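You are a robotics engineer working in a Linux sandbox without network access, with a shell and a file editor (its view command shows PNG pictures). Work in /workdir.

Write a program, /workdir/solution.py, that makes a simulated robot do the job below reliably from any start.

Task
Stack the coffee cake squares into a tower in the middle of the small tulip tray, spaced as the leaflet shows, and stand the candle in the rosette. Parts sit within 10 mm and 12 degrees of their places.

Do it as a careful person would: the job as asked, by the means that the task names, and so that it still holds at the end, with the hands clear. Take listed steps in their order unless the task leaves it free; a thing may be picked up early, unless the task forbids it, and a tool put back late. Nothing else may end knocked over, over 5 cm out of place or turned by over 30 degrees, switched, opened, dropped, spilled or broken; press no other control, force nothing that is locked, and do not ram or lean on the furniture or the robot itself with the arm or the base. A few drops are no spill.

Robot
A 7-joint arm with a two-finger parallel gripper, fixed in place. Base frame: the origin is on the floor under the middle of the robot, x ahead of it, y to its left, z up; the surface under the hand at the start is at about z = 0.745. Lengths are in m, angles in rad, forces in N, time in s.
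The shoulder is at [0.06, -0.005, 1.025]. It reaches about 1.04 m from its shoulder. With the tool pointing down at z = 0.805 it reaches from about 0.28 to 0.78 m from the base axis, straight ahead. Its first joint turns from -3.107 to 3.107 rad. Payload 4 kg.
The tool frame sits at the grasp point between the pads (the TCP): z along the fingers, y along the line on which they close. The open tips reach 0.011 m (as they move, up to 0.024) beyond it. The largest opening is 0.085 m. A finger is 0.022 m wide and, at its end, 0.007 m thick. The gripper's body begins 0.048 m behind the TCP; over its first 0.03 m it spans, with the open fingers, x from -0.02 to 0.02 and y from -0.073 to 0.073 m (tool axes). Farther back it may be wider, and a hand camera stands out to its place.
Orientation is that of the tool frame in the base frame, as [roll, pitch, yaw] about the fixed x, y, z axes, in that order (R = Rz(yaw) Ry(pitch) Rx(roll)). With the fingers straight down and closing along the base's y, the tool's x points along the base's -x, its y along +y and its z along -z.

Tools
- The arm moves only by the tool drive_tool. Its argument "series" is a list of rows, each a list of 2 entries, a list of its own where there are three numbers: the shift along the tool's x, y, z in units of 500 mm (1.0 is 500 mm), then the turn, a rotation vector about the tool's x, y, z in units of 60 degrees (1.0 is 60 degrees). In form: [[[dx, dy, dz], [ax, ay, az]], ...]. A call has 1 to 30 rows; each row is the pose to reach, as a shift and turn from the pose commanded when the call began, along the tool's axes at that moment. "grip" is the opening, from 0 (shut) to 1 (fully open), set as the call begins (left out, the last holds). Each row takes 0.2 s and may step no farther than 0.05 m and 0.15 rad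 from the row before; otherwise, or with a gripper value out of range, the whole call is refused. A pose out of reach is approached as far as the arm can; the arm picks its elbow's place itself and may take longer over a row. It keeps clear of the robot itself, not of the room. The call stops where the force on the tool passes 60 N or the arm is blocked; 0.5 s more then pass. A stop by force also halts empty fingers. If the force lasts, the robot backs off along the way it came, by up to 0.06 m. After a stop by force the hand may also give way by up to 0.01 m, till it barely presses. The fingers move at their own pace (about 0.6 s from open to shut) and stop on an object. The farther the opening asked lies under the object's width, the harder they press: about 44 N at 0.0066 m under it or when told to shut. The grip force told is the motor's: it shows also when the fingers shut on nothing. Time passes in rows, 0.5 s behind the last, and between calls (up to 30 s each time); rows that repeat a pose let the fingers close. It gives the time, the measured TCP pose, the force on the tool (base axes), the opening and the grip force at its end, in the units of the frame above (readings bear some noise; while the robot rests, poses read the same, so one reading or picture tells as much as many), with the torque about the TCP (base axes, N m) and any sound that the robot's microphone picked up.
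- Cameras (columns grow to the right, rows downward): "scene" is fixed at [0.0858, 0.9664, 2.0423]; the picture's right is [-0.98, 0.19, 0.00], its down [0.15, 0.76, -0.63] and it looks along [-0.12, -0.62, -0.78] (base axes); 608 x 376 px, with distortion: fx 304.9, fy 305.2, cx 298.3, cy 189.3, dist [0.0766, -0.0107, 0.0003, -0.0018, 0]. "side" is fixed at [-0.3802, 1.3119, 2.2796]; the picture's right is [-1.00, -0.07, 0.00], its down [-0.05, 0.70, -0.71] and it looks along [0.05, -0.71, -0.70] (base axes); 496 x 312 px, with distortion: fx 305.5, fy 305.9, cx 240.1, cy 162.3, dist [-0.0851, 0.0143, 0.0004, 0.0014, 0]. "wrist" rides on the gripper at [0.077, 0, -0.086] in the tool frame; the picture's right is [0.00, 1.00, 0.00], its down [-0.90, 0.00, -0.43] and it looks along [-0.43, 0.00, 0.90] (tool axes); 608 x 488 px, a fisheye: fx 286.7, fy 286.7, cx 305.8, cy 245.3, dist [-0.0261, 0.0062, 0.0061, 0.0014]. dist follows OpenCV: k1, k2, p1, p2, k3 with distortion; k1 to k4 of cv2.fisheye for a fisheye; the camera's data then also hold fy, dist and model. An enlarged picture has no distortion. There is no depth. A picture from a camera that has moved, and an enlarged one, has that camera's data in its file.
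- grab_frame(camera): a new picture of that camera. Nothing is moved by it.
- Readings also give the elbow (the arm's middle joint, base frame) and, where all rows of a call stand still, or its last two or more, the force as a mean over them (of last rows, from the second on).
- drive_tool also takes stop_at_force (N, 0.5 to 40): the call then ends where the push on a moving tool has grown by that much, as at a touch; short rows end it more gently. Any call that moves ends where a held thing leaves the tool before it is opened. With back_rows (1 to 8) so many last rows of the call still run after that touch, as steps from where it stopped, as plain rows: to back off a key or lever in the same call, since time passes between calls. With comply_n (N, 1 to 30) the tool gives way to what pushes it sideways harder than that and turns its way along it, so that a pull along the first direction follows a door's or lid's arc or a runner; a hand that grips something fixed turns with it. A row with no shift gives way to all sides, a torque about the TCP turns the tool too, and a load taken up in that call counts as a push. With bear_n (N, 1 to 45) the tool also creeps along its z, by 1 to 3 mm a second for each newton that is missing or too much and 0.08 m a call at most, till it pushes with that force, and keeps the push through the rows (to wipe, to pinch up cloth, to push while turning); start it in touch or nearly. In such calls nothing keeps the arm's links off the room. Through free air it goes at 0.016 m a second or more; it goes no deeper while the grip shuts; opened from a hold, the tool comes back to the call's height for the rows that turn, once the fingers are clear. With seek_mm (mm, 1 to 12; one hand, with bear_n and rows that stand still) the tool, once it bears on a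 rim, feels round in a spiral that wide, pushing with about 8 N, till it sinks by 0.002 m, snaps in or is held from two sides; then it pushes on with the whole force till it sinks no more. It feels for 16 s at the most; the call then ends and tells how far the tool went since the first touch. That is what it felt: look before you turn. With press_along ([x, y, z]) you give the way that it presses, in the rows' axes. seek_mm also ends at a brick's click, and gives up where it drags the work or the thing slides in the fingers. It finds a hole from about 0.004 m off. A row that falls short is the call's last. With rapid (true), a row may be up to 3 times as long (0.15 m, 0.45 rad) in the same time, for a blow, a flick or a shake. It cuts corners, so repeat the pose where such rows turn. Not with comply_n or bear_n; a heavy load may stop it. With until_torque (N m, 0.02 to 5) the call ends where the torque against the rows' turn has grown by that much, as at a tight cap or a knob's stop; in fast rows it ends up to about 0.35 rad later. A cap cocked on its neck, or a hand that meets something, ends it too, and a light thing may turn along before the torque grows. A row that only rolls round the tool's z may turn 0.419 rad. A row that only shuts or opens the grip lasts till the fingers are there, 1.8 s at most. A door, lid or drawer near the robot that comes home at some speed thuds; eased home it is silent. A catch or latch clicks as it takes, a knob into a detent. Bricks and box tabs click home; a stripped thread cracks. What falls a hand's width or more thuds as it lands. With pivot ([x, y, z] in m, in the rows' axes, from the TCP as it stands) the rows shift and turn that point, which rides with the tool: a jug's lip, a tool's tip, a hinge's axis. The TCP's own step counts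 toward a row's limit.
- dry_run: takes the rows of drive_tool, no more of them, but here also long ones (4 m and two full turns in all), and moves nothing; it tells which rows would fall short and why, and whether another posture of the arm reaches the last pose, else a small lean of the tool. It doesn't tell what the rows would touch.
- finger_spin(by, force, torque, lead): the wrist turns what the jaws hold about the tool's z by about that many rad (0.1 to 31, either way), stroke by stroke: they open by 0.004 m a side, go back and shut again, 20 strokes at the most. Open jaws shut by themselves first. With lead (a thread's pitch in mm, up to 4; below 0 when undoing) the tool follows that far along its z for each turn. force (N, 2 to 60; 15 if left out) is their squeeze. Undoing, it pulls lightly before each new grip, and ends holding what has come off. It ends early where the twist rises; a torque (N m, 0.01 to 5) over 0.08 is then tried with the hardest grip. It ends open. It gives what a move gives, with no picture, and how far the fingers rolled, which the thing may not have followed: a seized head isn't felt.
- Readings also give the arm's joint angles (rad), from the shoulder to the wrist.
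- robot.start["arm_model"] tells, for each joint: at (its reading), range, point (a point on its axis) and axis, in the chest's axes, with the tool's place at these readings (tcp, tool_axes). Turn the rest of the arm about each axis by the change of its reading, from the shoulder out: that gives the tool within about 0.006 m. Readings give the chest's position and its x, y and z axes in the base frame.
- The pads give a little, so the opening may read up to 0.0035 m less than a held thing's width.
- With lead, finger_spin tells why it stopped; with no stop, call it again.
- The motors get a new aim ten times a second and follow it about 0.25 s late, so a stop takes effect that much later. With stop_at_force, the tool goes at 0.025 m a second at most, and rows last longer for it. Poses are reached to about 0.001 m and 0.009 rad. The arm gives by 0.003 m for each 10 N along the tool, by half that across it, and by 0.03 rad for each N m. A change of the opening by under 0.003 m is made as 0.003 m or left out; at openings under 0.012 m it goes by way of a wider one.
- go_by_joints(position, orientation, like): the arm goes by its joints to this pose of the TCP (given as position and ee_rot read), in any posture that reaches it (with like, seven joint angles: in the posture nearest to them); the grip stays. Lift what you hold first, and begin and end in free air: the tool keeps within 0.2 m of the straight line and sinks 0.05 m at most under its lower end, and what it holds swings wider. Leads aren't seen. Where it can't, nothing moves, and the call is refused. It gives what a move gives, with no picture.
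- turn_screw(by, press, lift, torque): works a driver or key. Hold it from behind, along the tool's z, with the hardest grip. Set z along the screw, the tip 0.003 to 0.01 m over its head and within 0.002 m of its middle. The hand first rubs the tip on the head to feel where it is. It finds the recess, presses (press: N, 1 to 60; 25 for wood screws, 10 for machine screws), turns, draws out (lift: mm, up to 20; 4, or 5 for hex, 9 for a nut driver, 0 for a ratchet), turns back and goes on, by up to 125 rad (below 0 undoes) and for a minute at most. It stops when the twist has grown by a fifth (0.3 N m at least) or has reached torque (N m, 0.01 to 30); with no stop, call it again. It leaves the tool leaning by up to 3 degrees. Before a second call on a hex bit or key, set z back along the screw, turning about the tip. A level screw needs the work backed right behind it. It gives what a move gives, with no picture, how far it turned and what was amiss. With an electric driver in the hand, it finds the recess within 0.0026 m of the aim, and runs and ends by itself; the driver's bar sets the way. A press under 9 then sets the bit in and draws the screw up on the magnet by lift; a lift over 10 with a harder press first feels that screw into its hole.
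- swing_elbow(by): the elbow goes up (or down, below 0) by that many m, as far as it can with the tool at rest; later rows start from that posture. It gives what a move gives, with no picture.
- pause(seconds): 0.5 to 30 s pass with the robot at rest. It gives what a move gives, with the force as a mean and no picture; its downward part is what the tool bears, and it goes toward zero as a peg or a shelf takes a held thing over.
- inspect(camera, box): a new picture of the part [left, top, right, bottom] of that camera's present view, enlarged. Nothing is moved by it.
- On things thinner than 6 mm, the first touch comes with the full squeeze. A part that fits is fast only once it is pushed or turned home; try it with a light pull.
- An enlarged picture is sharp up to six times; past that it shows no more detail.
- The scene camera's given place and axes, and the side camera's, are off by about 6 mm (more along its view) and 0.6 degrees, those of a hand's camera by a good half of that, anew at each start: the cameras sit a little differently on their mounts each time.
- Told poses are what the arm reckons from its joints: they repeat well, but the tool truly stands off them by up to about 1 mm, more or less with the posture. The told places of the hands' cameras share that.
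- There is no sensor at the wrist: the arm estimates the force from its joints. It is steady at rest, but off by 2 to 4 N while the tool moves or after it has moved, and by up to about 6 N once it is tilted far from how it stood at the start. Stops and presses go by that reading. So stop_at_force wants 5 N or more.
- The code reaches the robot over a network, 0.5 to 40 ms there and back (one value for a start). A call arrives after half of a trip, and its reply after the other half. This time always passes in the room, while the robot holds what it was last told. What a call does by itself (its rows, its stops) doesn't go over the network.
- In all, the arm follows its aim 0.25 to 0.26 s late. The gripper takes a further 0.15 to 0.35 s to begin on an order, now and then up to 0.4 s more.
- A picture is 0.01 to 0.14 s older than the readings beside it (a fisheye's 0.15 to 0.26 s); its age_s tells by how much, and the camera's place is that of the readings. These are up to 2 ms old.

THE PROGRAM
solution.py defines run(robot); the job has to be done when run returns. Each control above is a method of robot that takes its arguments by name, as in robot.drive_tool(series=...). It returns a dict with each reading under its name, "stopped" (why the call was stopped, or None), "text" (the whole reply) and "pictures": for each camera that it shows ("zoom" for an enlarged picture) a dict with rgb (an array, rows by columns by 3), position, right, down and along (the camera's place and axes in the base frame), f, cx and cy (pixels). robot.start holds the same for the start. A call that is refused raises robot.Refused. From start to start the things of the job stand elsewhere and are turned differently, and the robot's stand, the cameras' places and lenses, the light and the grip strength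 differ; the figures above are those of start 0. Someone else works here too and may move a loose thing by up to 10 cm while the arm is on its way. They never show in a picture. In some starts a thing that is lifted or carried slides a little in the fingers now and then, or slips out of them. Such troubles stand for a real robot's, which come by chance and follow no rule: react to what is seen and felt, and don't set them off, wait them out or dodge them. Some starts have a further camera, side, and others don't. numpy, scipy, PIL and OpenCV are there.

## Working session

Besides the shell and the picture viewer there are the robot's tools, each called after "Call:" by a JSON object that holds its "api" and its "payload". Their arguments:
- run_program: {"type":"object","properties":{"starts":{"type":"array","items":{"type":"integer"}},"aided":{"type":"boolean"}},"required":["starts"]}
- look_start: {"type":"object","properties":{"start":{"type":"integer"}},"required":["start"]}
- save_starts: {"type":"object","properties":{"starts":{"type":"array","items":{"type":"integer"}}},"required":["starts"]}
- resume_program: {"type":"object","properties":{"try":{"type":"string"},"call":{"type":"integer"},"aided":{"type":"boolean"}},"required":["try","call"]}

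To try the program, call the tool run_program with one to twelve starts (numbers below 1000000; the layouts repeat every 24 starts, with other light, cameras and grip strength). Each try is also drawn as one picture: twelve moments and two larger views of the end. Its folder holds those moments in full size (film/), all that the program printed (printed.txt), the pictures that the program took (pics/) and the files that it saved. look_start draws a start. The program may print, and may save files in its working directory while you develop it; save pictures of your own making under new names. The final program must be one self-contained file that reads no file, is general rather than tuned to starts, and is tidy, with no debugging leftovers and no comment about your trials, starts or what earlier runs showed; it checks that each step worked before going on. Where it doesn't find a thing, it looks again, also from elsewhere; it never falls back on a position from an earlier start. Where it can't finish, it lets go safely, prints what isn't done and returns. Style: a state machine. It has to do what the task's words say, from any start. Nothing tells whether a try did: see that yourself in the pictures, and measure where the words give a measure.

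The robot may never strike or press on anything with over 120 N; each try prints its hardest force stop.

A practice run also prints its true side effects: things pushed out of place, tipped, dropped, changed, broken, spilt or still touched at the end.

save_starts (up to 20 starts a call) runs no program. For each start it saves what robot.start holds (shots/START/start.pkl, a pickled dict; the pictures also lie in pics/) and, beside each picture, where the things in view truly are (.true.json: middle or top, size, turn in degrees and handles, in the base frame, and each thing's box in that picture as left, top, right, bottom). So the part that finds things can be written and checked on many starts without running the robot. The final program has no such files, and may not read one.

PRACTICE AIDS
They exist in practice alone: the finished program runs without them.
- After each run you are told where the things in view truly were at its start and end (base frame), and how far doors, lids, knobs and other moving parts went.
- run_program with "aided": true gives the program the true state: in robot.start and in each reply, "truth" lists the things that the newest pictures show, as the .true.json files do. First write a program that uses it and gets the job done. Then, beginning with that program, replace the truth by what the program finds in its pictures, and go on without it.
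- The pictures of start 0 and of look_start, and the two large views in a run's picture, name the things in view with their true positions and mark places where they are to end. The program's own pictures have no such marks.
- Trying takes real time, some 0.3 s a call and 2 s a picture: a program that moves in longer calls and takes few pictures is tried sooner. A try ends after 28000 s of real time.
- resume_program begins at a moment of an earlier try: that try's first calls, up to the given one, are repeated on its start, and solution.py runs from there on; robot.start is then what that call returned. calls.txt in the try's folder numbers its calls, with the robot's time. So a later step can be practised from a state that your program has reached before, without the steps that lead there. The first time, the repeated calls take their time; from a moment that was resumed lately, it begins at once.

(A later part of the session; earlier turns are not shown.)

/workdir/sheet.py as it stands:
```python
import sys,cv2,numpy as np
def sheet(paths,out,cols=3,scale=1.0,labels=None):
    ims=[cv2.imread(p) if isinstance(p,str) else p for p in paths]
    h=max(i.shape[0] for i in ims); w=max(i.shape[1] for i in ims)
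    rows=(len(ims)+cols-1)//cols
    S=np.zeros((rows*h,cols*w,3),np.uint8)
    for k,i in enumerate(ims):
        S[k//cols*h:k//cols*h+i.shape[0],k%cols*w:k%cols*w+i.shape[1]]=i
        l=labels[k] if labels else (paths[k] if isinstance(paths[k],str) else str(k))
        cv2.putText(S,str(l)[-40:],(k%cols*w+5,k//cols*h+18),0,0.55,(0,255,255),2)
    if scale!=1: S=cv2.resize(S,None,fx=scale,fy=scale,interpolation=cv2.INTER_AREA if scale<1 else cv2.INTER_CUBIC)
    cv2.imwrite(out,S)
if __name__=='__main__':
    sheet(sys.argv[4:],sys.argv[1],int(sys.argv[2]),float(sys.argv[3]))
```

View /workdir/v/a.png

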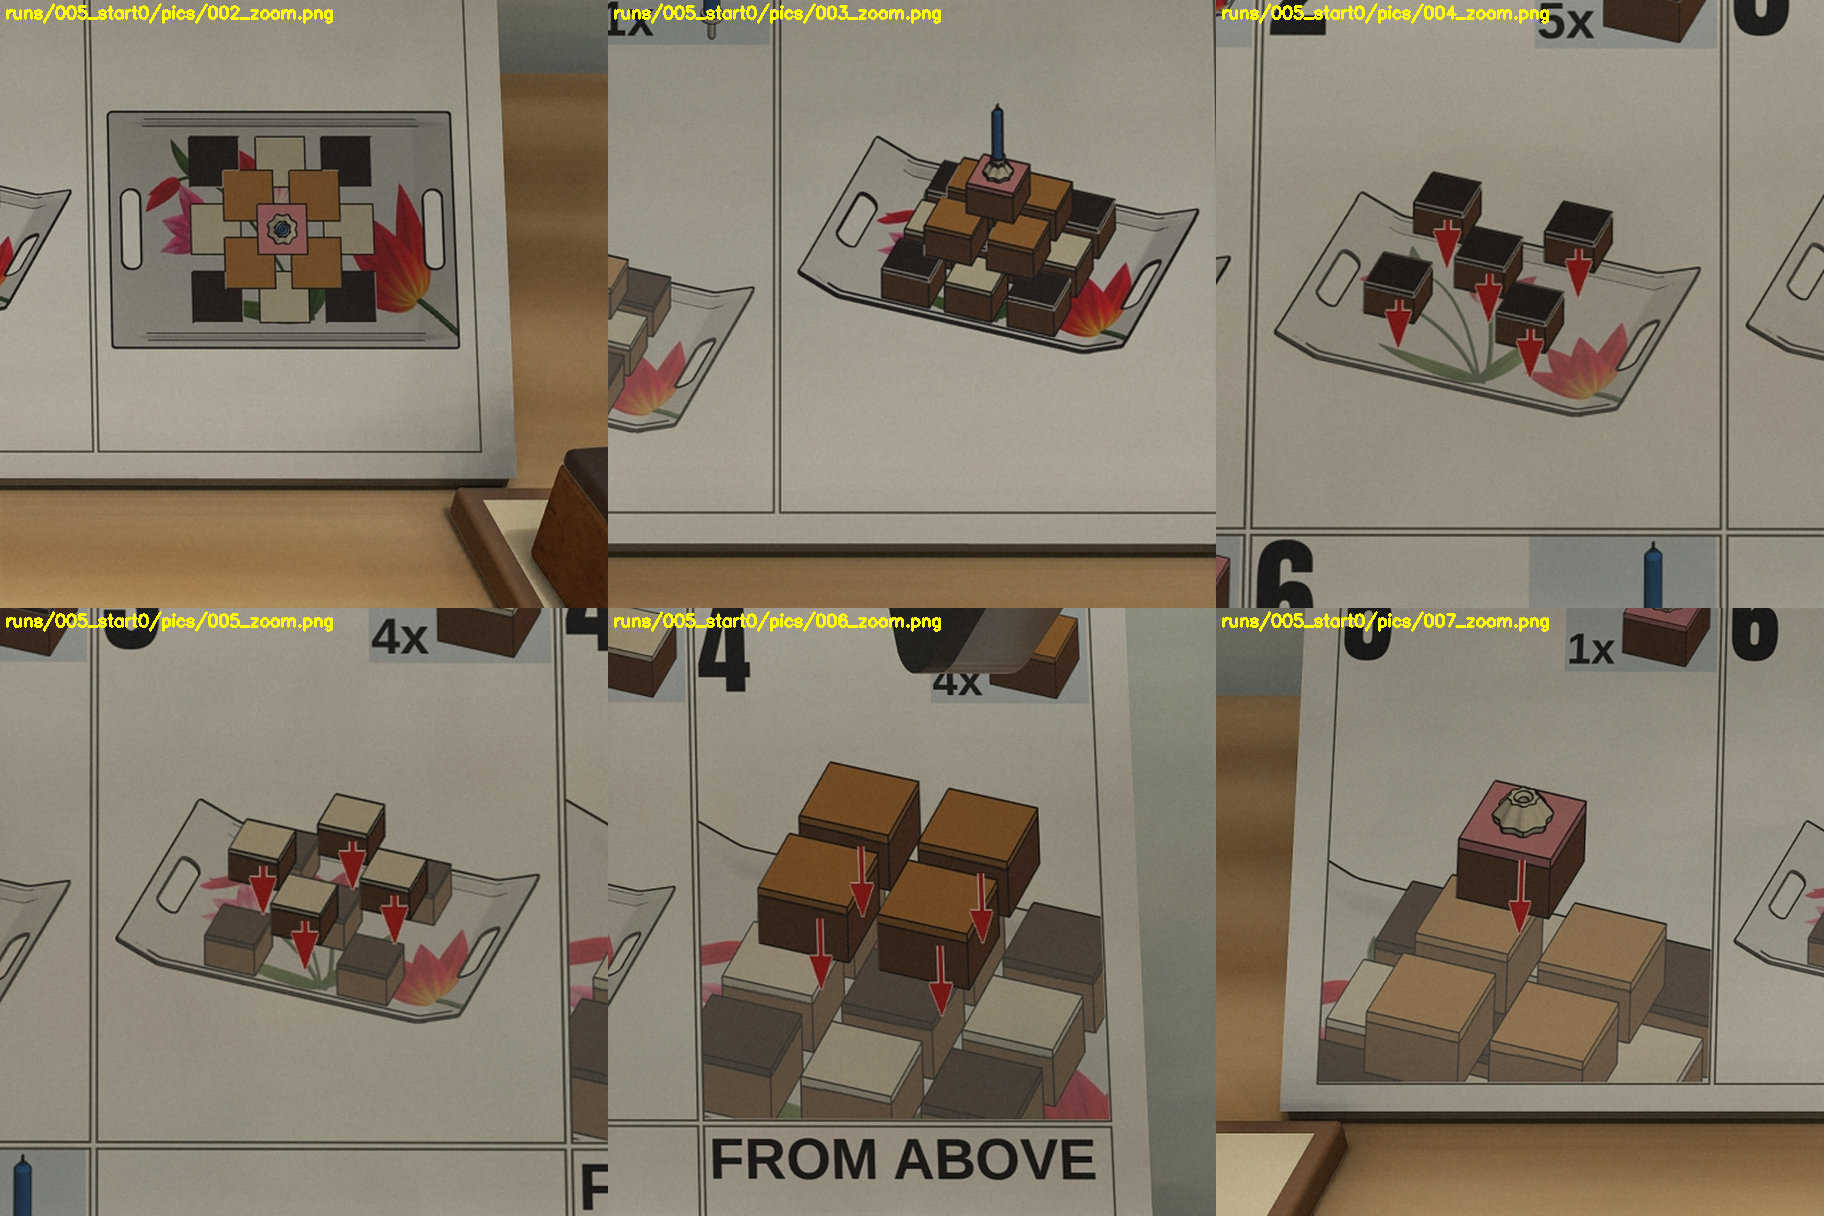

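View /workdir/v/b.png

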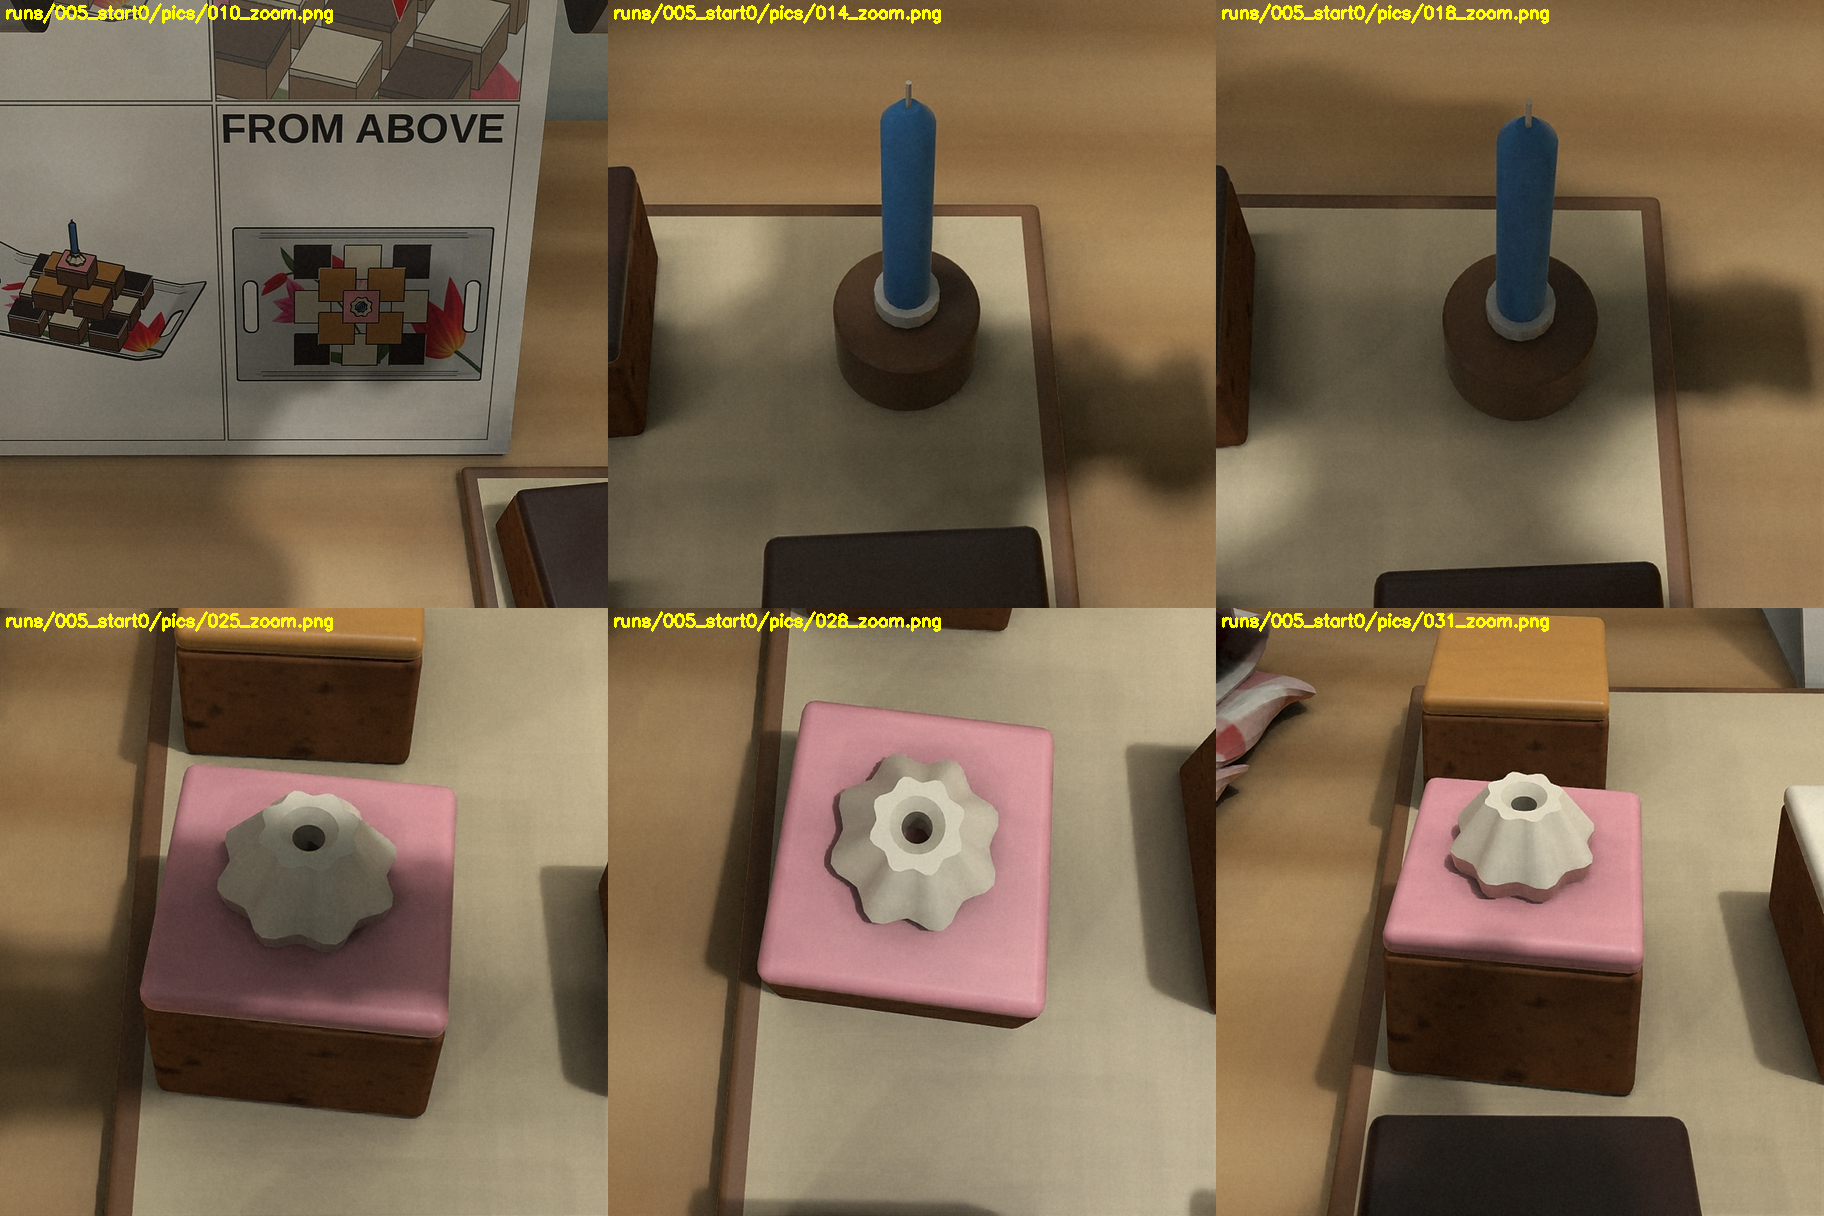

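```bash
cd /workdir; python3 - <<'E'
import cv2,numpy as np
im=cv2.rotate(cv2.imread('runs/005_start0/pics/002_zoom.png'),cv2.ROTATE_180)
src=np.float32([[107.6,112.0],[450.6,112.0],[459.6,348.0],[112.2,348.0]])
S=4
dst=np.float32([[0,0],[333,0],[333,224],[0,224]])*S+40
H=cv2.getPerspectiveTransform(src,dst)
o=cv2.warpPerspective(im,H,(333*S+80,224*S+80),flags=cv2.INTER_CUBIC)
o=np.clip(o*1.7,0,255).astype(np.uint8)
c=np.array([333*S/2+40,224*S/2+40])
for (x,y) in [(i*64,j*64) for i in(-1,0,1) for j in (-1,0,1)]+[(i*32,j*32) for i in(-1,1) for j in (-1,1)]:
    for dx in(-24,24):
        for dy in (-24,24):
            cv2.drawMarker(o,tuple(int(v) for v in c+S*np.array([x+dx,y+dy])),(255,255,0),cv2.MARKER_CROSS,14,1)
cv2.imwrite('v/a.png',o)
E
cat > lib.py <<'E'
import numpy as np, cv2, pickle
from scipy.spatial.transform import Rotation as Rot

def down(yaw=0.0, tilt=0.0):
    return (Rot.from_euler('z', yaw) * Rot.from_euler('y', -tilt) * Rot.from_euler('y', np.pi))

class Arm:
    def __init__(s, robot):
        s.r = robot; s.take(robot.start)
    def take(s,r):
        s.last=r
        s.p = np.array(r['position'], float); s.R = Rot.from_euler('xyz', r['ee_rot'])
    def go(s, p, R, step=0.04, hold=0, quiet=False, **kw):
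        p = np.array(p, float)
        while True:
            d = s.R.inv().apply(p - s.p); a = (s.R.inv() * R).as_rotvec()
            n = max(1, int(np.ceil(max(np.linalg.norm(d) / step, np.linalg.norm(a) / 0.13))))
            m = min(n, 30)
            rows = [[list(d * k / n / 0.5), list(a * k / n / (np.pi / 3))] for k in range(1, m + 1)]
            rows += rows[-1:]*min(hold,30-m)
            s.take(s.r.drive_tool(series=rows, **kw))
            if m == n or s.last['stopped']: break
        if not quiet: s.say('go',p,R)
        return s.last
    def say(s,w,p=None,R=None):
        r=s.last
        extra=[l for l in r['text'].split('\n') if not l.startswith(('time','position','ee_rot','wrist_f','moment','width','finger_f','joint','elbow','chest'))]
        print(w,r['time'],r['position'],'err',None if p is None else np.round((s.p-p)*1e3,1),None if R is None else round((s.R.inv()*R).magnitude(),3),'F',r['wrist_force'],'w',r['width'],'ff',r['finger_force'],'q',np.round(r['joint angles'],2).tolist(),r['stopped'],extra)
    def grip(s,w,n=1):
        s.take(s.r.drive_tool(series=[[[0,0,0],[0,0,0]]]*n,grip=min(1,w/0.085))); s.say('grip %.4f'%w); return s.last
def proj(pic, P):
    d=np.array(P)-pic['position']; v=np.array([d@pic['right'],d@pic['down'],d@pic['along']])
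    r=np.hypot(v[0],v[1]); th=np.arctan2(r,v[2]); k=pic['dist']
    td=th*(1+k[0]*th**2+k[1]*th**4+k[2]*th**6+k[3]*th**8)
    return np.array([pic['cx']+pic['f']*td*v[0]/r, pic['cy']+pic['fy']*td*v[1]/r])
def zoom(robot,P,h):
    pic=robot.grab_frame(camera='wrist')['pictures']['wrist']
    u,v=proj(pic,P)
    return robot.inspect(camera='wrist', box=[int(u-h),int(v-h),int(u+h),int(v+h)])
E
cat > exp.py <<'E'
def run(robot):
    a = Arm(robot)
    a.go([0.5, -0.2, 1.0], down(np.pi/2))
    a.go([0.495, -0.284, 0.9], down(np.pi+np.radians(7)))
    robot.grab_frame(camera='wrist')
    for w in (0.07,0.06,0.05,0.046,0.04,0.02,0.01,0.06): a.grip(w)
    a.go([0.495, -0.284, 0.787], down(np.pi+np.radians(7)),step=0.02)
    robot.grab_frame(camera='wrist')
    robot.inspect(camera='scene', box=[150,110,220,180])
    for w in (0.052,0.049,0.052,0.048,0.052,0.047,0.052,0.046,0.052):
        a.grip(w)
    a.go([0.495, -0.284, 0.9], down(np.pi+np.radians(7)),step=0.02)
    a.go([0.495, -0.366, 0.9], down(np.pi+np.radians(-4)))
    a.grip(0.06)
    a.go([0.495, -0.366, 0.787], down(np.pi+np.radians(-4)),step=0.02)
    for w in (0.052,0.045,0.052,0.044,0.052,0.042,0.052,0.040,0.052):
        a.grip(w)
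        if w==0.04: robot.grab_frame(camera='wrist')
    a.go([0.495, -0.366, 0.9], down(np.pi+np.radians(-4)))
    robot.grab_frame(camera='wrist')
    print(a.last['text'], list(a.last))
E
cat lib.py exp.py > solution.py
```

```text
(no output)
```

View /workdir/v/a.png

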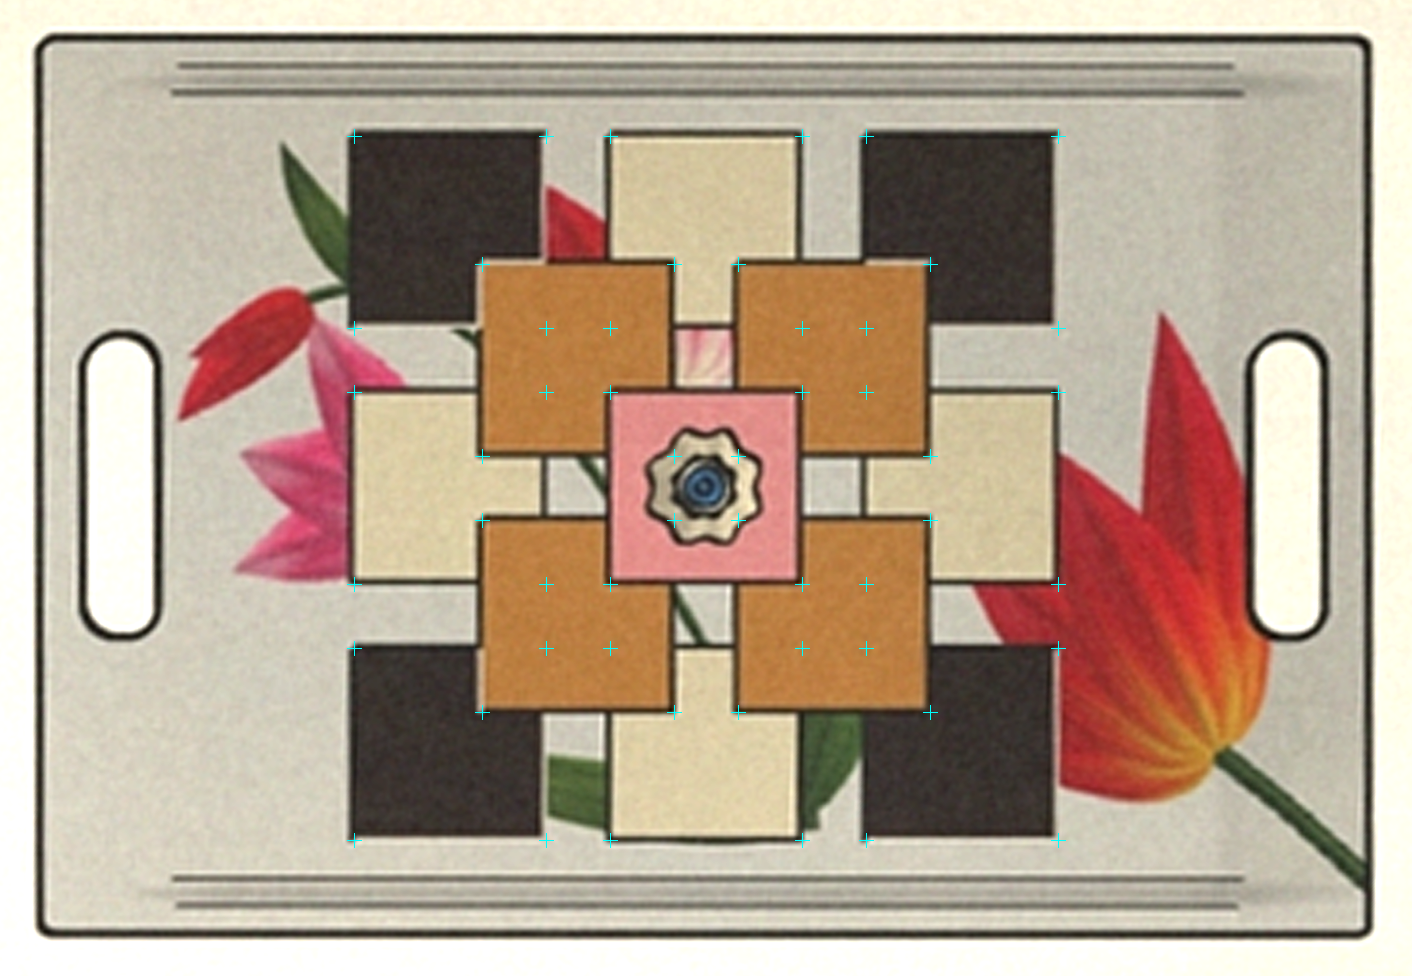

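Call:
{"api": "run_program", "payload": {"starts": [0], "aided": true}}

```text
start 0: the program ran to its end; ended at 44 s after 39 calls; force stops 0; side effects: tower white1 broken; picture: runs/006_start0/film.png
truly, at the start (base frame, m): small tulip tray middle [0.587, -0.058, 0.761], turned -89.0 degrees; chocolate-topped cake square middle [0.655, -0.284, 0.773], turned -88.0 degrees; white-iced cake square middle [0.495, -0.366, 0.773], turned -94.0 degrees; white-iced cake square middle [0.655, 0.164, 0.773], turned -91.0 degrees; white-iced cake square middle [0.495, -0.284, 0.773], turned -83.0 degrees; chocolate-topped cake square middle [0.575, -0.366, 0.773], turned -84.0 degrees; chocolate-topped cake square middle [0.735, -0.284, 0.773], turned -85.0 degrees; white-iced cake square middle [0.495, 0.164, 0.773], turned -92.0 degrees; chocolate-topped cake square middle [0.575, 0.246, 0.773], turned -90.0 degrees; chocolate-topped cake square middle [0.655, -0.366, 0.773], turned -88.0 degrees; coffee-iced cake square middle [0.575, 0.164, 0.773], turned -96.0 degrees; coffee-iced cake square middle [0.495, 0.246, 0.773], turned -89.0 degrees; coffee-iced cake square middle [0.735, 0.246, 0.773], turned -93.0 degrees; coffee-iced cake square middle [0.575, -0.284, 0.773], turned -85.0 degrees; rosette cake square middle [0.655, 0.246, 0.78], turned -96.0 degrees; birthday candle middle [0.735, -0.366, 0.798], turned -90.0 degrees
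truly, at the end (base frame, m): small tulip tray middle [0.587, -0.058, 0.761], turned -89.0 degrees; chocolate-topped cake square middle [0.655, -0.284, 0.773], turned -88.0 degrees; white-iced cake square middle [0.496, -0.366, 0.773], turned -94.0 degrees; white-iced cake square middle [0.655, 0.164, 0.773], turned -91.0 degrees; white-iced cake square middle [0.495, -0.284, 0.773], turned -83.0 degrees; chocolate-topped cake square middle [0.575, -0.366, 0.773], turned -84.0 degrees; chocolate-topped cake square middle [0.735, -0.284, 0.773], turned -85.0 degrees; white-iced cake square middle [0.495, 0.164, 0.773], turned -92.0 degrees; chocolate-topped cake square middle [0.575, 0.246, 0.773], turned -90.0 degrees; chocolate-topped cake square middle [0.655, -0.366, 0.773], turned -88.0 degrees; coffee-iced cake square middle [0.575, 0.164, 0.773], turned -96.0 degrees; coffee-iced cake square middle [0.495, 0.246, 0.773], turned -89.0 degrees; coffee-iced cake square middle [0.735, 0.246, 0.773], turned -93.0 degrees; coffee-iced cake square middle [0.575, -0.284, 0.773], turned -85.0 degrees; rosette cake square middle [0.655, 0.246, 0.78], turned -96.0 degrees; birthday candle middle [0.735, -0.366, 0.798], turned -90.0 degrees
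F [-1.2, 1.3, 1.9] w 0.06 ff 0.1 q [-0.71, 0.88, -0.01, 1.37, 0.01, 0.89, 0.62] None []
grip 0.0520 33.7 [0.4943, -0.3654, 0.786] err None None F [-1.2, 1.5, 1.5] w 0.052 ff 0.0 q [-0.71, 0.88, -0.01, 1.38, 0.01, 0.89, 0.63] None ['mean force: [-1.22, 1.41, 1.52]']
grip 0.0450 34.6 [0.4943, -0.3655, 0.7863] err None None F [-1.1, 1.4, 1.7] w 0.0453 ff 1.0 q [-0.71, 0.88, -0.01, 1.37, 0.01, 0.89, 0.63] None ['mean force: [-1.18, 1.42, 1.74]']
grip 0.0520 35.5 [0.4942, -0.3655, 0.7863] err None None F [-1.2, 1.5, 1.5] w 0.0524 ff 0.1 q [-0.71, 0.88, -0.01, 1.37, 0.01, 0.89, 0.63] None ['mean force: [-1.16, 1.44, 1.56]']
grip 0.0440 36.4 [0.4945, -0.3658, 0.7869] err None None F [-1.2, 1.6, 2.4] w 0.0432 ff 2.8 q [-0.71, 0.88, -0.01, 1.37, 0.01, 0.89, 0.63] None ['mean force: [-1.26, 1.57, 2.0]']
grip 0.0520 37.5 [0.4943, -0.3658, 0.7858] err None None F [-0.8, 1.5, 1.4] w 0.0524 ff 0.1 q [-0.71, 0.88, -0.01, 1.38, 0.01, 0.89, 0.63] None ['mean force: [-1.07, 1.62, 2.03]']
grip 0.0420 38.4 [0.4947, -0.3659, 0.7875] err None None F [-1.6, 2.2, 3.8] w 0.0416 ff 5.9 q [-0.71, 0.88, -0.01, 1.37, 0.01, 0.89, 0.63] None ['mean force: [-1.36, 1.86, 2.22]']
grip 0.0520 39.5 [0.4943, -0.3656, 0.7865] err None None F [-0.5, 1.9, 1.4] w 0.052 ff 0.1 q [-0.71, 0.88, -0.01, 1.38, 0.01, 0.89, 0.63] None ['mean force: [-0.96, 1.79, 2.59]']
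grip 0.0400 40.6 [0.4944, -0.3658, 0.787] err None None F [-0.6, 1.7, 2.5] w 0.0407 ff 2.5 q [-0.71, 0.88, -0.01, 1.38, 0.01, 0.89, 0.63] None ['mean force: [-0.57, 1.82, 1.87]']
grip 0.0520 41.7 [0.4943, -0.3658, 0.787] err None None F [-0.6, 2.0, 1.6] w 0.0529 ff 0.0 q [-0.71, 0.88, -0.01, 1.38, 0.01, 0.89, 0.63] None ['mean force: [-0.6, 1.85, 1.8]']
go 43.6 [0.4954, -0.366, 0.8988] err [ 0.4  0.  -1.2] 0.004 F [-0.7, 0.1, 0.6] w 0.0529 ff 0.1 q [-0.71, 0.73, -0.01, 1.26, 0.01, 1.14, 0.63] None []
time: 43.6
position: [0.4954, -0.366, 0.8988]
ee_rot: [-3.141, -0.002, -0.067]
wrist_force: [-0.7, 0.1, 0.6]
moment: [-0.05, -0.12, -0.15]
width: 0.0529
finger_force: 0.1
joint angles: [-0.707, 0.733, -0.012, 1.26, 0.009, 1.145, 0.628]
elbow: [0.2709, -0.1868, 1.337]
joints allow a turn about the tool's z of: [4.189, -2.967]
chest position: [0.0, -0.0, 1.0248]
chest axes: [[1.0, 0.0, 0.0], [0.0, 1.0, 0.0], [0.0, 0.0, 1.0]] ['stopped', 'text', 'time', 'position', 'ee_rot', 'wrist_force', 'moment', 'width', 'finger_force', 'joint angles', 'elbow', "joints allow a turn about the tool's z of", 'chest position', 'chest axes', 'truth', 'pictures']
```

```bash
cd /workdir; cut -c1-150 runs/006_start0/printed.txt | head -24; ls runs/006_start0/pics/*.png; python3 sheet.py v/a.png 3 1 $(ls runs/006_start0/pics/*.png | tail -n +4)
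```

```text
go 3.1 [0.4997, -0.1998, 0.9995] err [-0.3  0.2 -0.5] 0.005 F [-1.4, 1.9, 1.1] w 0.0851 ff 0.1 q [-0.22, 0.46, 0.32, 1.44, -0.15, 1.27, -1.01] None []
go 6.2 [0.4945, -0.2847, 0.9003] err [-0.5 -0.7  0.3] 0.002 F [-1.6, 2.2, 1.5] w 0.0851 ff 0.1 q [-0.62, 0.63, -0.07, 1.46, 0.05, 1.05, 0.67] None []
grip 0.0700 7.4 [0.4944, -0.2846, 0.9002] err None None F [-1.9, 2.3, 1.4] w 0.0704 ff 0.1 q [-0.62, 0.63, -0.07, 1.46, 0.05, 1.05, 0.66] None ['mean 
grip 0.0600 8.5 [0.4947, -0.2847, 0.9013] err None None F [-1.6, 2.3, 1.3] w 0.0605 ff 0.1 q [-0.62, 0.63, -0.07, 1.46, 0.05, 1.06, 0.66] None ['mean 
grip 0.0500 9.6 [0.4947, -0.2847, 0.9013] err None None F [-1.6, 2.3, 1.2] w 0.0504 ff 0.0 q [-0.62, 0.63, -0.07, 1.46, 0.05, 1.06, 0.66] None ['mean 
grip 0.0460 10.5 [0.4947, -0.2847, 0.9013] err None None F [-1.7, 2.4, 1.2] w 0.0465 ff 0.0 q [-0.62, 0.63, -0.07, 1.46, 0.05, 1.06, 0.66] None ['mean
grip 0.0400 11.4 [0.4947, -0.2847, 0.9013] err None None F [-1.6, 2.3, 1.2] w 0.0405 ff 0.1 q [-0.62, 0.63, -0.07, 1.46, 0.05, 1.06, 0.66] None ['mean
grip 0.0200 12.5 [0.4947, -0.2847, 0.9013] err None None F [-1.7, 2.3, 1.3] w 0.0205 ff 0.1 q [-0.62, 0.63, -0.07, 1.46, 0.05, 1.06, 0.66] None ['mean
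grip 0.0100 13.6 [0.4947, -0.2847, 0.9013] err None None F [-1.7, 2.3, 1.2] w 0.0103 ff 0.1 q [-0.62, 0.63, -0.07, 1.46, 0.05, 1.06, 0.66] None ['mean
grip 0.0600 14.9 [0.4947, -0.2847, 0.9013] err None None F [-1.7, 2.4, 1.2] w 0.0605 ff 0.0 q [-0.62, 0.63, -0.07, 1.46, 0.05, 1.06, 0.66] None ['mean
go 16.6 [0.4956, -0.2839, 0.7863] err [ 0.6  0.1 -0.7] 0.002 F [-1.2, 3.0, 1.3] w 0.0605 ff 0.2 q [-0.61, 0.8, -0.06, 1.57, 0.06, 0.78, 0.65] None []
grip 0.0520 17.6 [0.4955, -0.2838, 0.7863] err None None F [-1.2, 3.0, 1.2] w 0.0524 ff 0.1 q [-0.61, 0.8, -0.06, 1.57, 0.06, 0.78, 0.65] None ['mean 
grip 0.0490 18.8 [0.4955, -0.2838, 0.7864] err None None F [-1.2, 2.9, 1.1] w 0.0497 ff 0.1 q [-0.61, 0.8, -0.06, 1.57, 0.06, 0.78, 0.65] None ['mean 
grip 0.0520 20.0 [0.4955, -0.2838, 0.7864] err None None F [-1.2, 3.0, 1.2] w 0.0524 ff 0.1 q [-0.61, 0.8, -0.06, 1.57, 0.06, 0.78, 0.65] None ['mean 
grip 0.0480 20.9 [0.4955, -0.2838, 0.7864] err None None F [-1.2, 2.9, 1.1] w 0.0483 ff 0.0 q [-0.61, 0.8, -0.06, 1.57, 0.06, 0.78, 0.65] None ['mean 
grip 0.0520 22.1 [0.4955, -0.2838, 0.7864] err None None F [-1.2, 2.9, 1.1] w 0.0524 ff 0.1 q [-0.61, 0.8, -0.06, 1.57, 0.06, 0.78, 0.65] None ['mean 
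grip 0.0470 23.2 [0.4955, -0.2838, 0.7864] err None None F [-1.2, 3.0, 1.2] w 0.0476 ff 0.3 q [-0.61, 0.8, -0.06, 1.57, 0.06, 0.78, 0.65] None ['mean 
grip 0.0520 24.3 [0.4955, -0.2838, 0.7864] err None None F [-1.2, 2.9, 1.2] w 0.0515 ff 0.0 q [-0.61, 0.8, -0.06, 1.57, 0.06, 0.78, 0.65] None ['mean 
grip 0.0460 25.4 [0.4955, -0.2838, 0.7866] err None None F [-1.2, 3.0, 1.6] w 0.046 ff 0.7 q [-0.61, 0.8, -0.06, 1.57, 0.06, 0.78, 0.65] None ['mean f
grip 0.0520 26.5 [0.4955, -0.2838, 0.7865] err None None F [-1.2, 2.9, 1.1] w 0.052 ff 0.0 q [-0.61, 0.8, -0.06, 1.57, 0.06, 0.78, 0.65] None ['mean f
go 28.2 [0.4949, -0.2841, 0.9005] err [-0.1 -0.1  0.5] 0.002 F [-1.1, -0.1, 0.5] w 0.052 ff 0.1 q [-0.62, 0.63, -0.07, 1.46, 0.05, 1.05, 0.66] None []
go 29.3 [0.4947, -0.3659, 0.8999] err [-0.3  0.1 -0.1] 0.005 F [-1.8, 0.8, 1.2] w 0.052 ff 0.0 q [-0.71, 0.73, -0.01, 1.26, 0.0, 1.15, 0.62] None []
grip 0.0600 30.8 [0.4947, -0.366, 0.9] err None None F [-1.7, 0.6, 1.2] w 0.06 ff 0.1 q [-0.71, 0.73, -0.01, 1.26, 0.01, 1.15, 0.62] None ['mean force
go 32.5 [0.4946, -0.3656, 0.7861] err [-0.4  0.4 -0.9] 0.005 F [-1.2, 1.3, 1.9] w 0.06 ff 0.1 q [-0.71, 0.88, -0.01, 1.37, 0.01, 0.89, 0.62] None []
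runs/006_start0/pics/000_scene.png
runs/006_start0/pics/000_side.png
runs/006_start0/pics/000_wrist.png
runs/006_start0/pics/004_wrist.png
runs/006_start0/pics/016_wrist.png
runs/006_start0/pics/017_zoom.png
runs/006_start0/pics/043_wrist.png
runs/006_start0/pics/046_wrist.png
```

View /workdir/v/a.png

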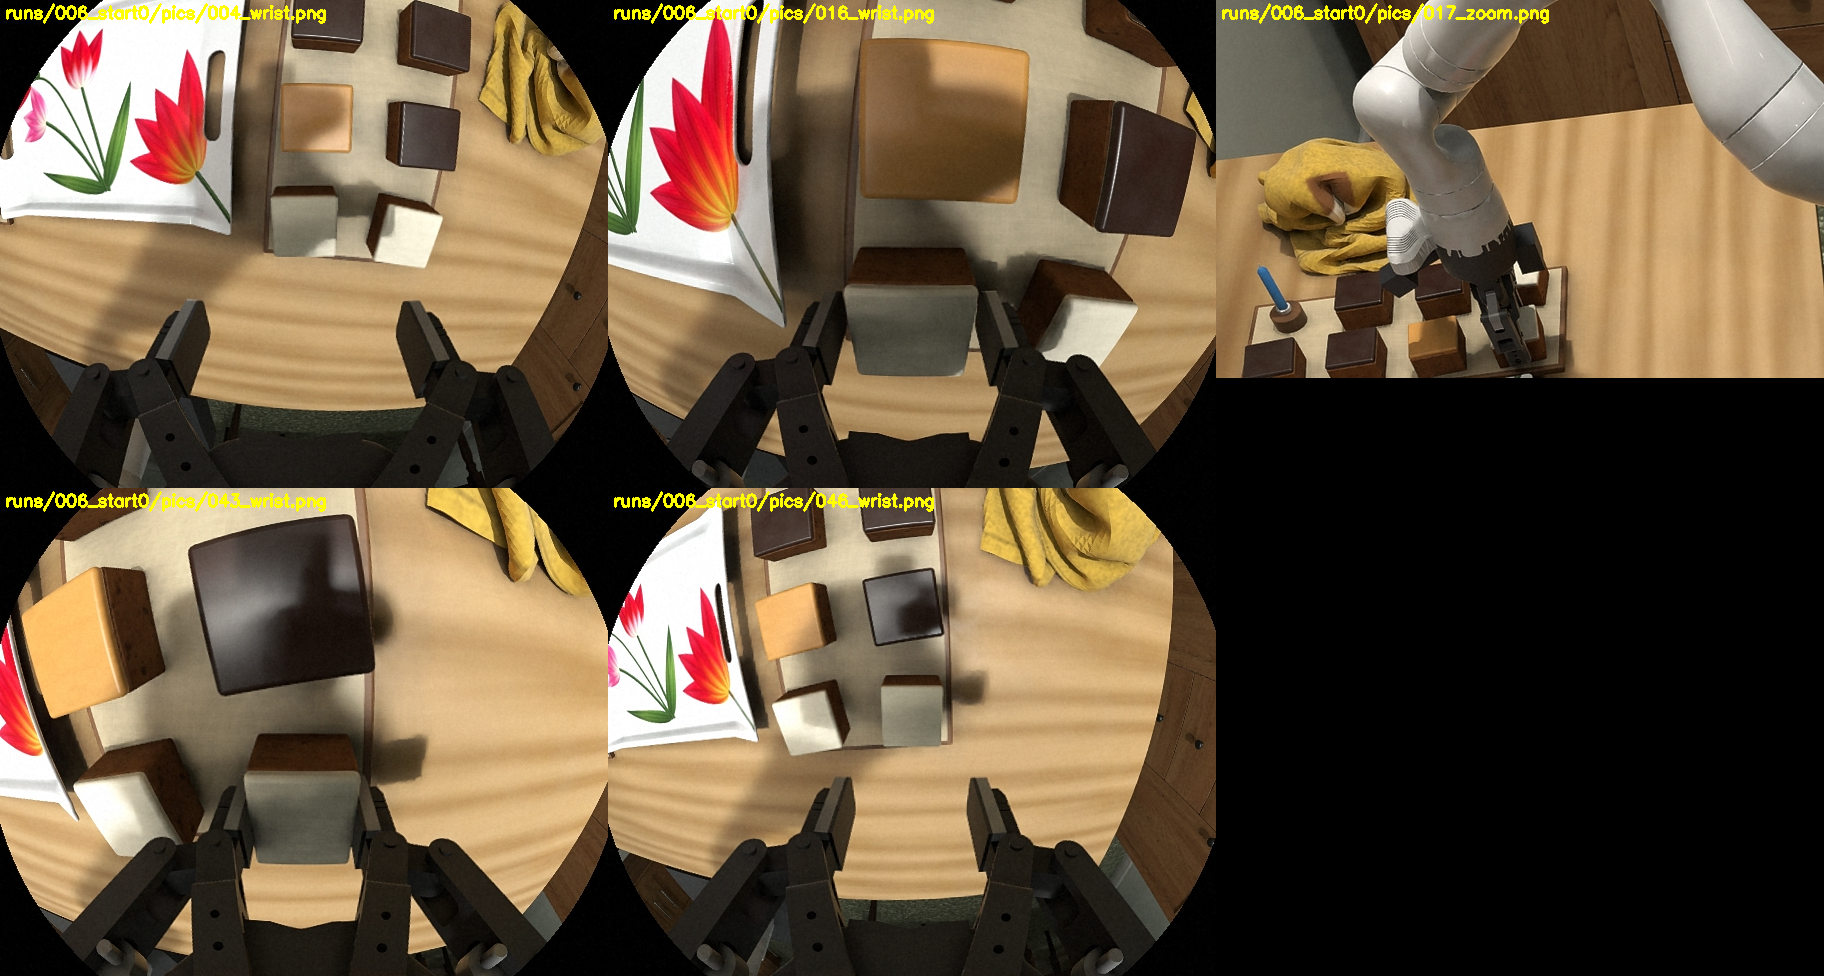

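```bash
cd /workdir; python3 - <<'E'
import pickle,numpy as np
for s in range(24):
    st=pickle.load(open(f'shots/{s}/start.pkl','rb'))
    w=st['pictures']['wrist']
    print(s,np.round(st['joint angles'],1).tolist(),w['f'],w['fy'],w['cx'],w['cy'],w['dist'].tolist(),w['rgb'].shape, st['pictures']['scene']['position'].round(2).tolist())
E
cat > exp.py <<'E'
def rproj(pic,P):
    d=np.array(P)-pic['position']; v=np.array([d@pic['right'],d@pic['down'],d@pic['along']])
    o,_=cv2.projectPoints(v[None],np.zeros(3),np.zeros(3),np.array([[pic['f'],0,pic['cx']],[0,pic['fy'],pic['cy']],[0,0,1]]),np.array(pic['dist'],float))
    return o[0,0]
def run(robot):
    a = Arm(robot)
    sc=robot.start['pictures']['scene']
    a.go([0.5, -0.1, 1.1], down(np.pi/2))
    a.go([0.4, 0.2, 1.2], down(np.pi))
    P=np.array([0.25,0.62,1.5]); v=sc['position']-P; v/=np.linalg.norm(v)
    # tool x toward camera, fingers level-ish
    z=np.cross(v,[-1,0,0]); z/=np.linalg.norm(z)
    if z[2]>0: z=-z
    R=Rot.from_matrix(np.c_[v,np.cross(z,v),z])
    print(robot.go_by_joints(position=list(P),orientation=list(R.as_euler('xyz')))['text'])
    a.grip(0.054)
    u,w=rproj(sc,P)
    r=robot.inspect(camera='scene',box=[int(u-50),int(w-30),int(u+50),int(w+30)])
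    R2=R*Rot.from_euler('z',np.pi/2)
    robot.go_by_joints(position=list(P),orientation=list(R2.as_euler('xyz')))
    a.grip(0.054)
    u,w=rproj(sc,P-0.06*z)
    r=robot.inspect(camera='scene',box=[int(u-80),int(w-50),int(u+80),int(w+50)])
    robot.go_by_joints(position=[0.6,-0.06,1.0],orientation=[np.pi,-0.3,0],like=[0,0.5,0,1.4,0,1.2,0])
    a.grip(0.085)
    robot.grab_frame(camera='wrist')
    a.go([0.587,-0.058,0.93],down(np.pi/2,0.0)); robot.grab_frame(camera='wrist')
    a.go([0.587,-0.058,0.93],down(np.pi,0.0)); robot.grab_frame(camera='wrist')
    print(a.last['truth'][:2])
E
cat lib.py exp.py > solution.py
```

```text
0 [-0.0, 0.3, 0.7, 1.5, -0.2, 1.5, -2.4] 286.7 286.7 305.8 245.3 [-0.0261, 0.0062, 0.0061, 0.0014] (488, 608, 3) [0.09, 0.97, 2.04]
1 [-0.9, 0.3, 0.0, 1.6, -0.0, 1.3, -2.2] 286.7 286.7 305.8 245.3 [-0.0261, 0.0062, 0.0061, 0.0014] (488, 608, 3) [0.09, 1.05, 1.95]
2 [-0.1, 0.5, 0.6, 1.3, -0.3, 1.4, -2.4] 286.7 286.7 305.8 245.3 [-0.0261, 0.0062, 0.0061, 0.0014] (488, 608, 3) [0.08, 0.71, 2.25]
3 [0.8, 0.3, -0.1, 1.5, 0.0, 1.4, 2.3] 286.7 286.7 305.8 245.3 [-0.0261, 0.0062, 0.0061, 0.0014] (488, 608, 3) [-0.28, -1.15, 2.14]
4 [-0.0, 0.2, 0.5, 1.6, -0.1, 1.4, -2.6] 286.7 286.7 305.8 245.3 [-0.0261, 0.0062, 0.0061, 0.0014] (488, 608, 3) [-0.45, 1.29, 2.31]
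5 [-0.5, 0.4, -1.2, 1.4, 0.4, 1.5, 2.4] 286.7 286.7 305.8 245.3 [-0.0261, 0.0062, 0.0061, 0.0014] (488, 608, 3) [-0.33, -1.57, 2.33]
6 [-0.3, 0.3, 0.4, 1.7, -0.1, 1.1, -2.4] 286.7 286.7 305.8 245.3 [-0.0261, 0.0062, 0.0061, 0.0014] (488, 608, 3) [0.02, 0.99, 2.05]
7 [-0.7, 0.4, -1.1, 1.5, 0.4, 1.4, 2.7] 286.7 286.7 305.8 245.3 [-0.0261, 0.0062, 0.0061, 0.0014] (488, 608, 3) [-0.08, 1.81, 1.58]
8 [-0.2, 0.4, 0.5, 1.3, -0.2, 1.4, -2.4] 286.7 286.7 305.8 245.3 [-0.0261, 0.0062, 0.0061, 0.0014] (488, 608, 3) [-0.12, 1.07, 1.93]
9 [0.0, 0.3, -0.5, 1.5, 0.1, 1.4, 2.6] 286.7 286.7 305.8 245.3 [-0.0261, 0.0062, 0.0061, 0.0014] (488, 608, 3) [-0.26, -1.28, 1.9]
10 [-0.1, 0.3, 0.6, 1.4, -0.2, 1.5, -2.4] 286.7 286.7 305.8 245.3 [-0.0261, 0.0062, 0.0061, 0.0014] (488, 608, 3) [-0.14, 0.78, 2.26]
11 [-0.9, 0.3, 0.0, 1.6, -0.0, 1.3, -2.2] 286.7 286.7 305.8 245.3 [-0.0261, 0.0062, 0.0061, 0.0014] (488, 608, 3) [-0.06, 0.94, 2.11]
12 [0.0, 0.3, -0.6, 1.5, 0.2, 1.4, 2.5] 286.7 286.7 305.8 245.3 [-0.0261, 0.0062, 0.0061, 0.0014] (488, 608, 3) [-0.09, 1.8, 1.25]
13 [-0.0, 0.2, 0.5, 1.5, -0.1, 1.5, -2.6] 286.7 286.7 305.8 245.3 [-0.0261, 0.0062, 0.0061, 0.0014] (488, 608, 3) [0.02, 1.06, 1.97]
14 [0.4, 0.5, -0.3, 1.2, 0.1, 1.5, 2.5] 286.7 286.7 305.8 245.3 [-0.0261, 0.0062, 0.0061, 0.0014] (488, 608, 3) [-0.08, -1.15, 2.2]
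15 [-0.9, 0.4, 0.0, 1.5, -0.0, 1.3, -2.2] 286.7 286.7 305.8 245.3 [-0.0261, 0.0062, 0.0061, 0.0014] (488, 608, 3) [0.07, 0.83, 2.17]
16 [0.1, 0.5, 0.7, 1.4, -0.3, 1.4, -2.5] 286.7 286.7 305.8 245.3 [-0.0261, 0.0062, 0.0061, 0.0014] (488, 608, 3) [-0.96, -1.56, 2.19]
17 [-0.4, 0.5, 0.4, 1.4, -0.2, 1.3, -2.3] 286.7 286.7 305.8 245.3 [-0.0261, 0.0062, 0.0061, 0.0014] (488, 608, 3) [-0.16, 0.91, 2.24]
18 [0.6, 0.3, -0.1, 1.4, 0.0, 1.4, 2.4] 286.7 286.7 305.8 245.3 [-0.0261, 0.0062, 0.0061, 0.0014] (488, 608, 3) [-0.28, -1.15, 2.15]
19 [0.6, 0.5, -0.1, 1.4, 0.1, 1.2, 2.4] 286.7 286.7 305.8 245.3 [-0.0261, 0.0062, 0.0061, 0.0014] (488, 608, 3) [-0.58, 1.49, 2.05]
20 [-0.7, 0.9, -1.6, 1.5, 0.9, 1.6, 2.4] 286.7 286.7 305.8 245.3 [-0.0261, 0.0062, 0.0061, 0.0014] (488, 608, 3) [-0.42, 1.6, 1.88]
21 [-0.4, 0.4, -1.1, 1.5, 0.4, 1.4, 2.4] 286.7 286.7 305.8 245.3 [-0.0261, 0.0062, 0.0061, 0.0014] (488, 608, 3) [-0.04, -1.04, 2.24]
22 [0.2, 0.2, 0.6, 1.6, -0.1, 1.4, -2.7] 286.7 286.7 305.8 245.3 [-0.0261, 0.0062, 0.0061, 0.0014] (488, 608, 3) [-0.32, -1.51, 1.85]
23 [0.3, 0.5, -0.4, 1.2, 0.2, 1.5, 2.5] 286.7 286.7 305.8 245.3 [-0.0261, 0.0062, 0.0061, 0.0014] (488, 608, 3) [-1.06, -1.52, 2.09]
```

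Call:
{"api": "run_program", "payload": {"starts": [0], "aided": true}}

```text
start 0: the program crashed; ended at 6 s after 3 calls; force stops 0; side effects: none; picture: runs/007_start0/film.png
truly, at the start (base frame, m): small tulip tray middle [0.587, -0.058, 0.761], turned -89.0 degrees; chocolate-topped cake square middle [0.655, -0.284, 0.773], turned -88.0 degrees; white-iced cake square middle [0.495, -0.366, 0.773], turned -94.0 degrees; white-iced cake square middle [0.655, 0.164, 0.773], turned -91.0 degrees; white-iced cake square middle [0.495, -0.284, 0.773], turned -83.0 degrees; chocolate-topped cake square middle [0.575, -0.366, 0.773], turned -84.0 degrees; chocolate-topped cake square middle [0.735, -0.284, 0.773], turned -85.0 degrees; white-iced cake square middle [0.495, 0.164, 0.773], turned -92.0 degrees; chocolate-topped cake square middle [0.575, 0.246, 0.773], turned -90.0 degrees; chocolate-topped cake square middle [0.655, -0.366, 0.773], turned -88.0 degrees; coffee-iced cake square middle [0.575, 0.164, 0.773], turned -96.0 degrees; coffee-iced cake square middle [0.495, 0.246, 0.773], turned -89.0 degrees; coffee-iced cake square middle [0.735, 0.246, 0.773], turned -93.0 degrees; coffee-iced cake square middle [0.575, -0.284, 0.773], turned -85.0 degrees; rosette cake square middle [0.655, 0.246, 0.78], turned -96.0 degrees; birthday candle middle [0.735, -0.366, 0.798], turned -90.0 degrees
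truly, at the end (base frame, m): small tulip tray middle [0.587, -0.058, 0.761], turned -89.0 degrees; chocolate-topped cake square middle [0.655, -0.284, 0.773], turned -88.0 degrees; white-iced cake square middle [0.495, -0.366, 0.773], turned -94.0 degrees; white-iced cake square middle [0.655, 0.164, 0.773], turned -91.0 degrees; white-iced cake square middle [0.495, -0.284, 0.773], turned -83.0 degrees; chocolate-topped cake square middle [0.575, -0.366, 0.773], turned -84.0 degrees; chocolate-topped cake square middle [0.735, -0.284, 0.773], turned -85.0 degrees; white-iced cake square middle [0.495, 0.164, 0.773], turned -92.0 degrees; chocolate-topped cake square middle [0.575, 0.246, 0.773], turned -90.0 degrees; chocolate-topped cake square middle [0.655, -0.366, 0.773], turned -88.0 degrees; coffee-iced cake square middle [0.575, 0.164, 0.773], turned -96.0 degrees; coffee-iced cake square middle [0.495, 0.246, 0.773], turned -89.0 degrees; coffee-iced cake square middle [0.735, 0.246, 0.773], turned -93.0 degrees; coffee-iced cake square middle [0.575, -0.284, 0.773], turned -85.0 degrees; rosette cake square middle [0.655, 0.246, 0.78], turned -96.0 degrees; birthday candle middle [0.735, -0.366, 0.798], turned -90.0 degrees
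go 3.1 [0.5, -0.0998, 1.1002] err [0.  0.2 0.2] 0.002 F [-1.2, 1.7, 1.1] w 0.0851 ff 0.1 q [-0.0, 0.34, 0.33, 1.29, -0.11, 1.54, -1.25] None []
go 6.4 [0.3996, 0.2004, 1.1999] err [-0.4  0.4 -0.1] 0.005 F [-1.7, 1.8, 1.3] w 0.0851 ff 0.1 q [0.45, 0.22, -0.12, 1.12, 0.03, 1.8, -0.56] None []
Traceback (most recent call last):
  File "solution.py", line 54, in run
    print(robot.go_by_joints(position=list(P),orientation=list(R.as_euler('xyz')))['text'])
          ~~~~~~~~~~~~~~~~~~^^^^^^^^^^^^^^^^^^^^^^^^^^^^^^^^^^^^^^^^^^^^^^^^^^^^^^
Refused: it found no way there; nothing moved
```

```bash
cd /workdir; python3 - <<'E'
s=open('exp.py').read()
s=s.replace("P=np.array([0.25,0.62,1.5])","P=np.array([0.6,0.5,1.45])").replace("z=np.cross(v,[-1,0,0]); z/=np.linalg.norm(z)\n    if z[2]>0: z=-z","z=np.array([1,0.6,0.]); z-=v*(z@v); z/=np.linalg.norm(z); v=-v")
s=s.replace("print(robot.go_by_joints(position=list(P),orientation=list(R.as_euler('xyz')))['text'])","a.take(robot.go_by_joints(position=list(P),orientation=list(R.as_euler('xyz'))))")
open('exp.py','w').write(s)
E
cat lib.py exp.py > solution.py
```

```text
(no output)
```

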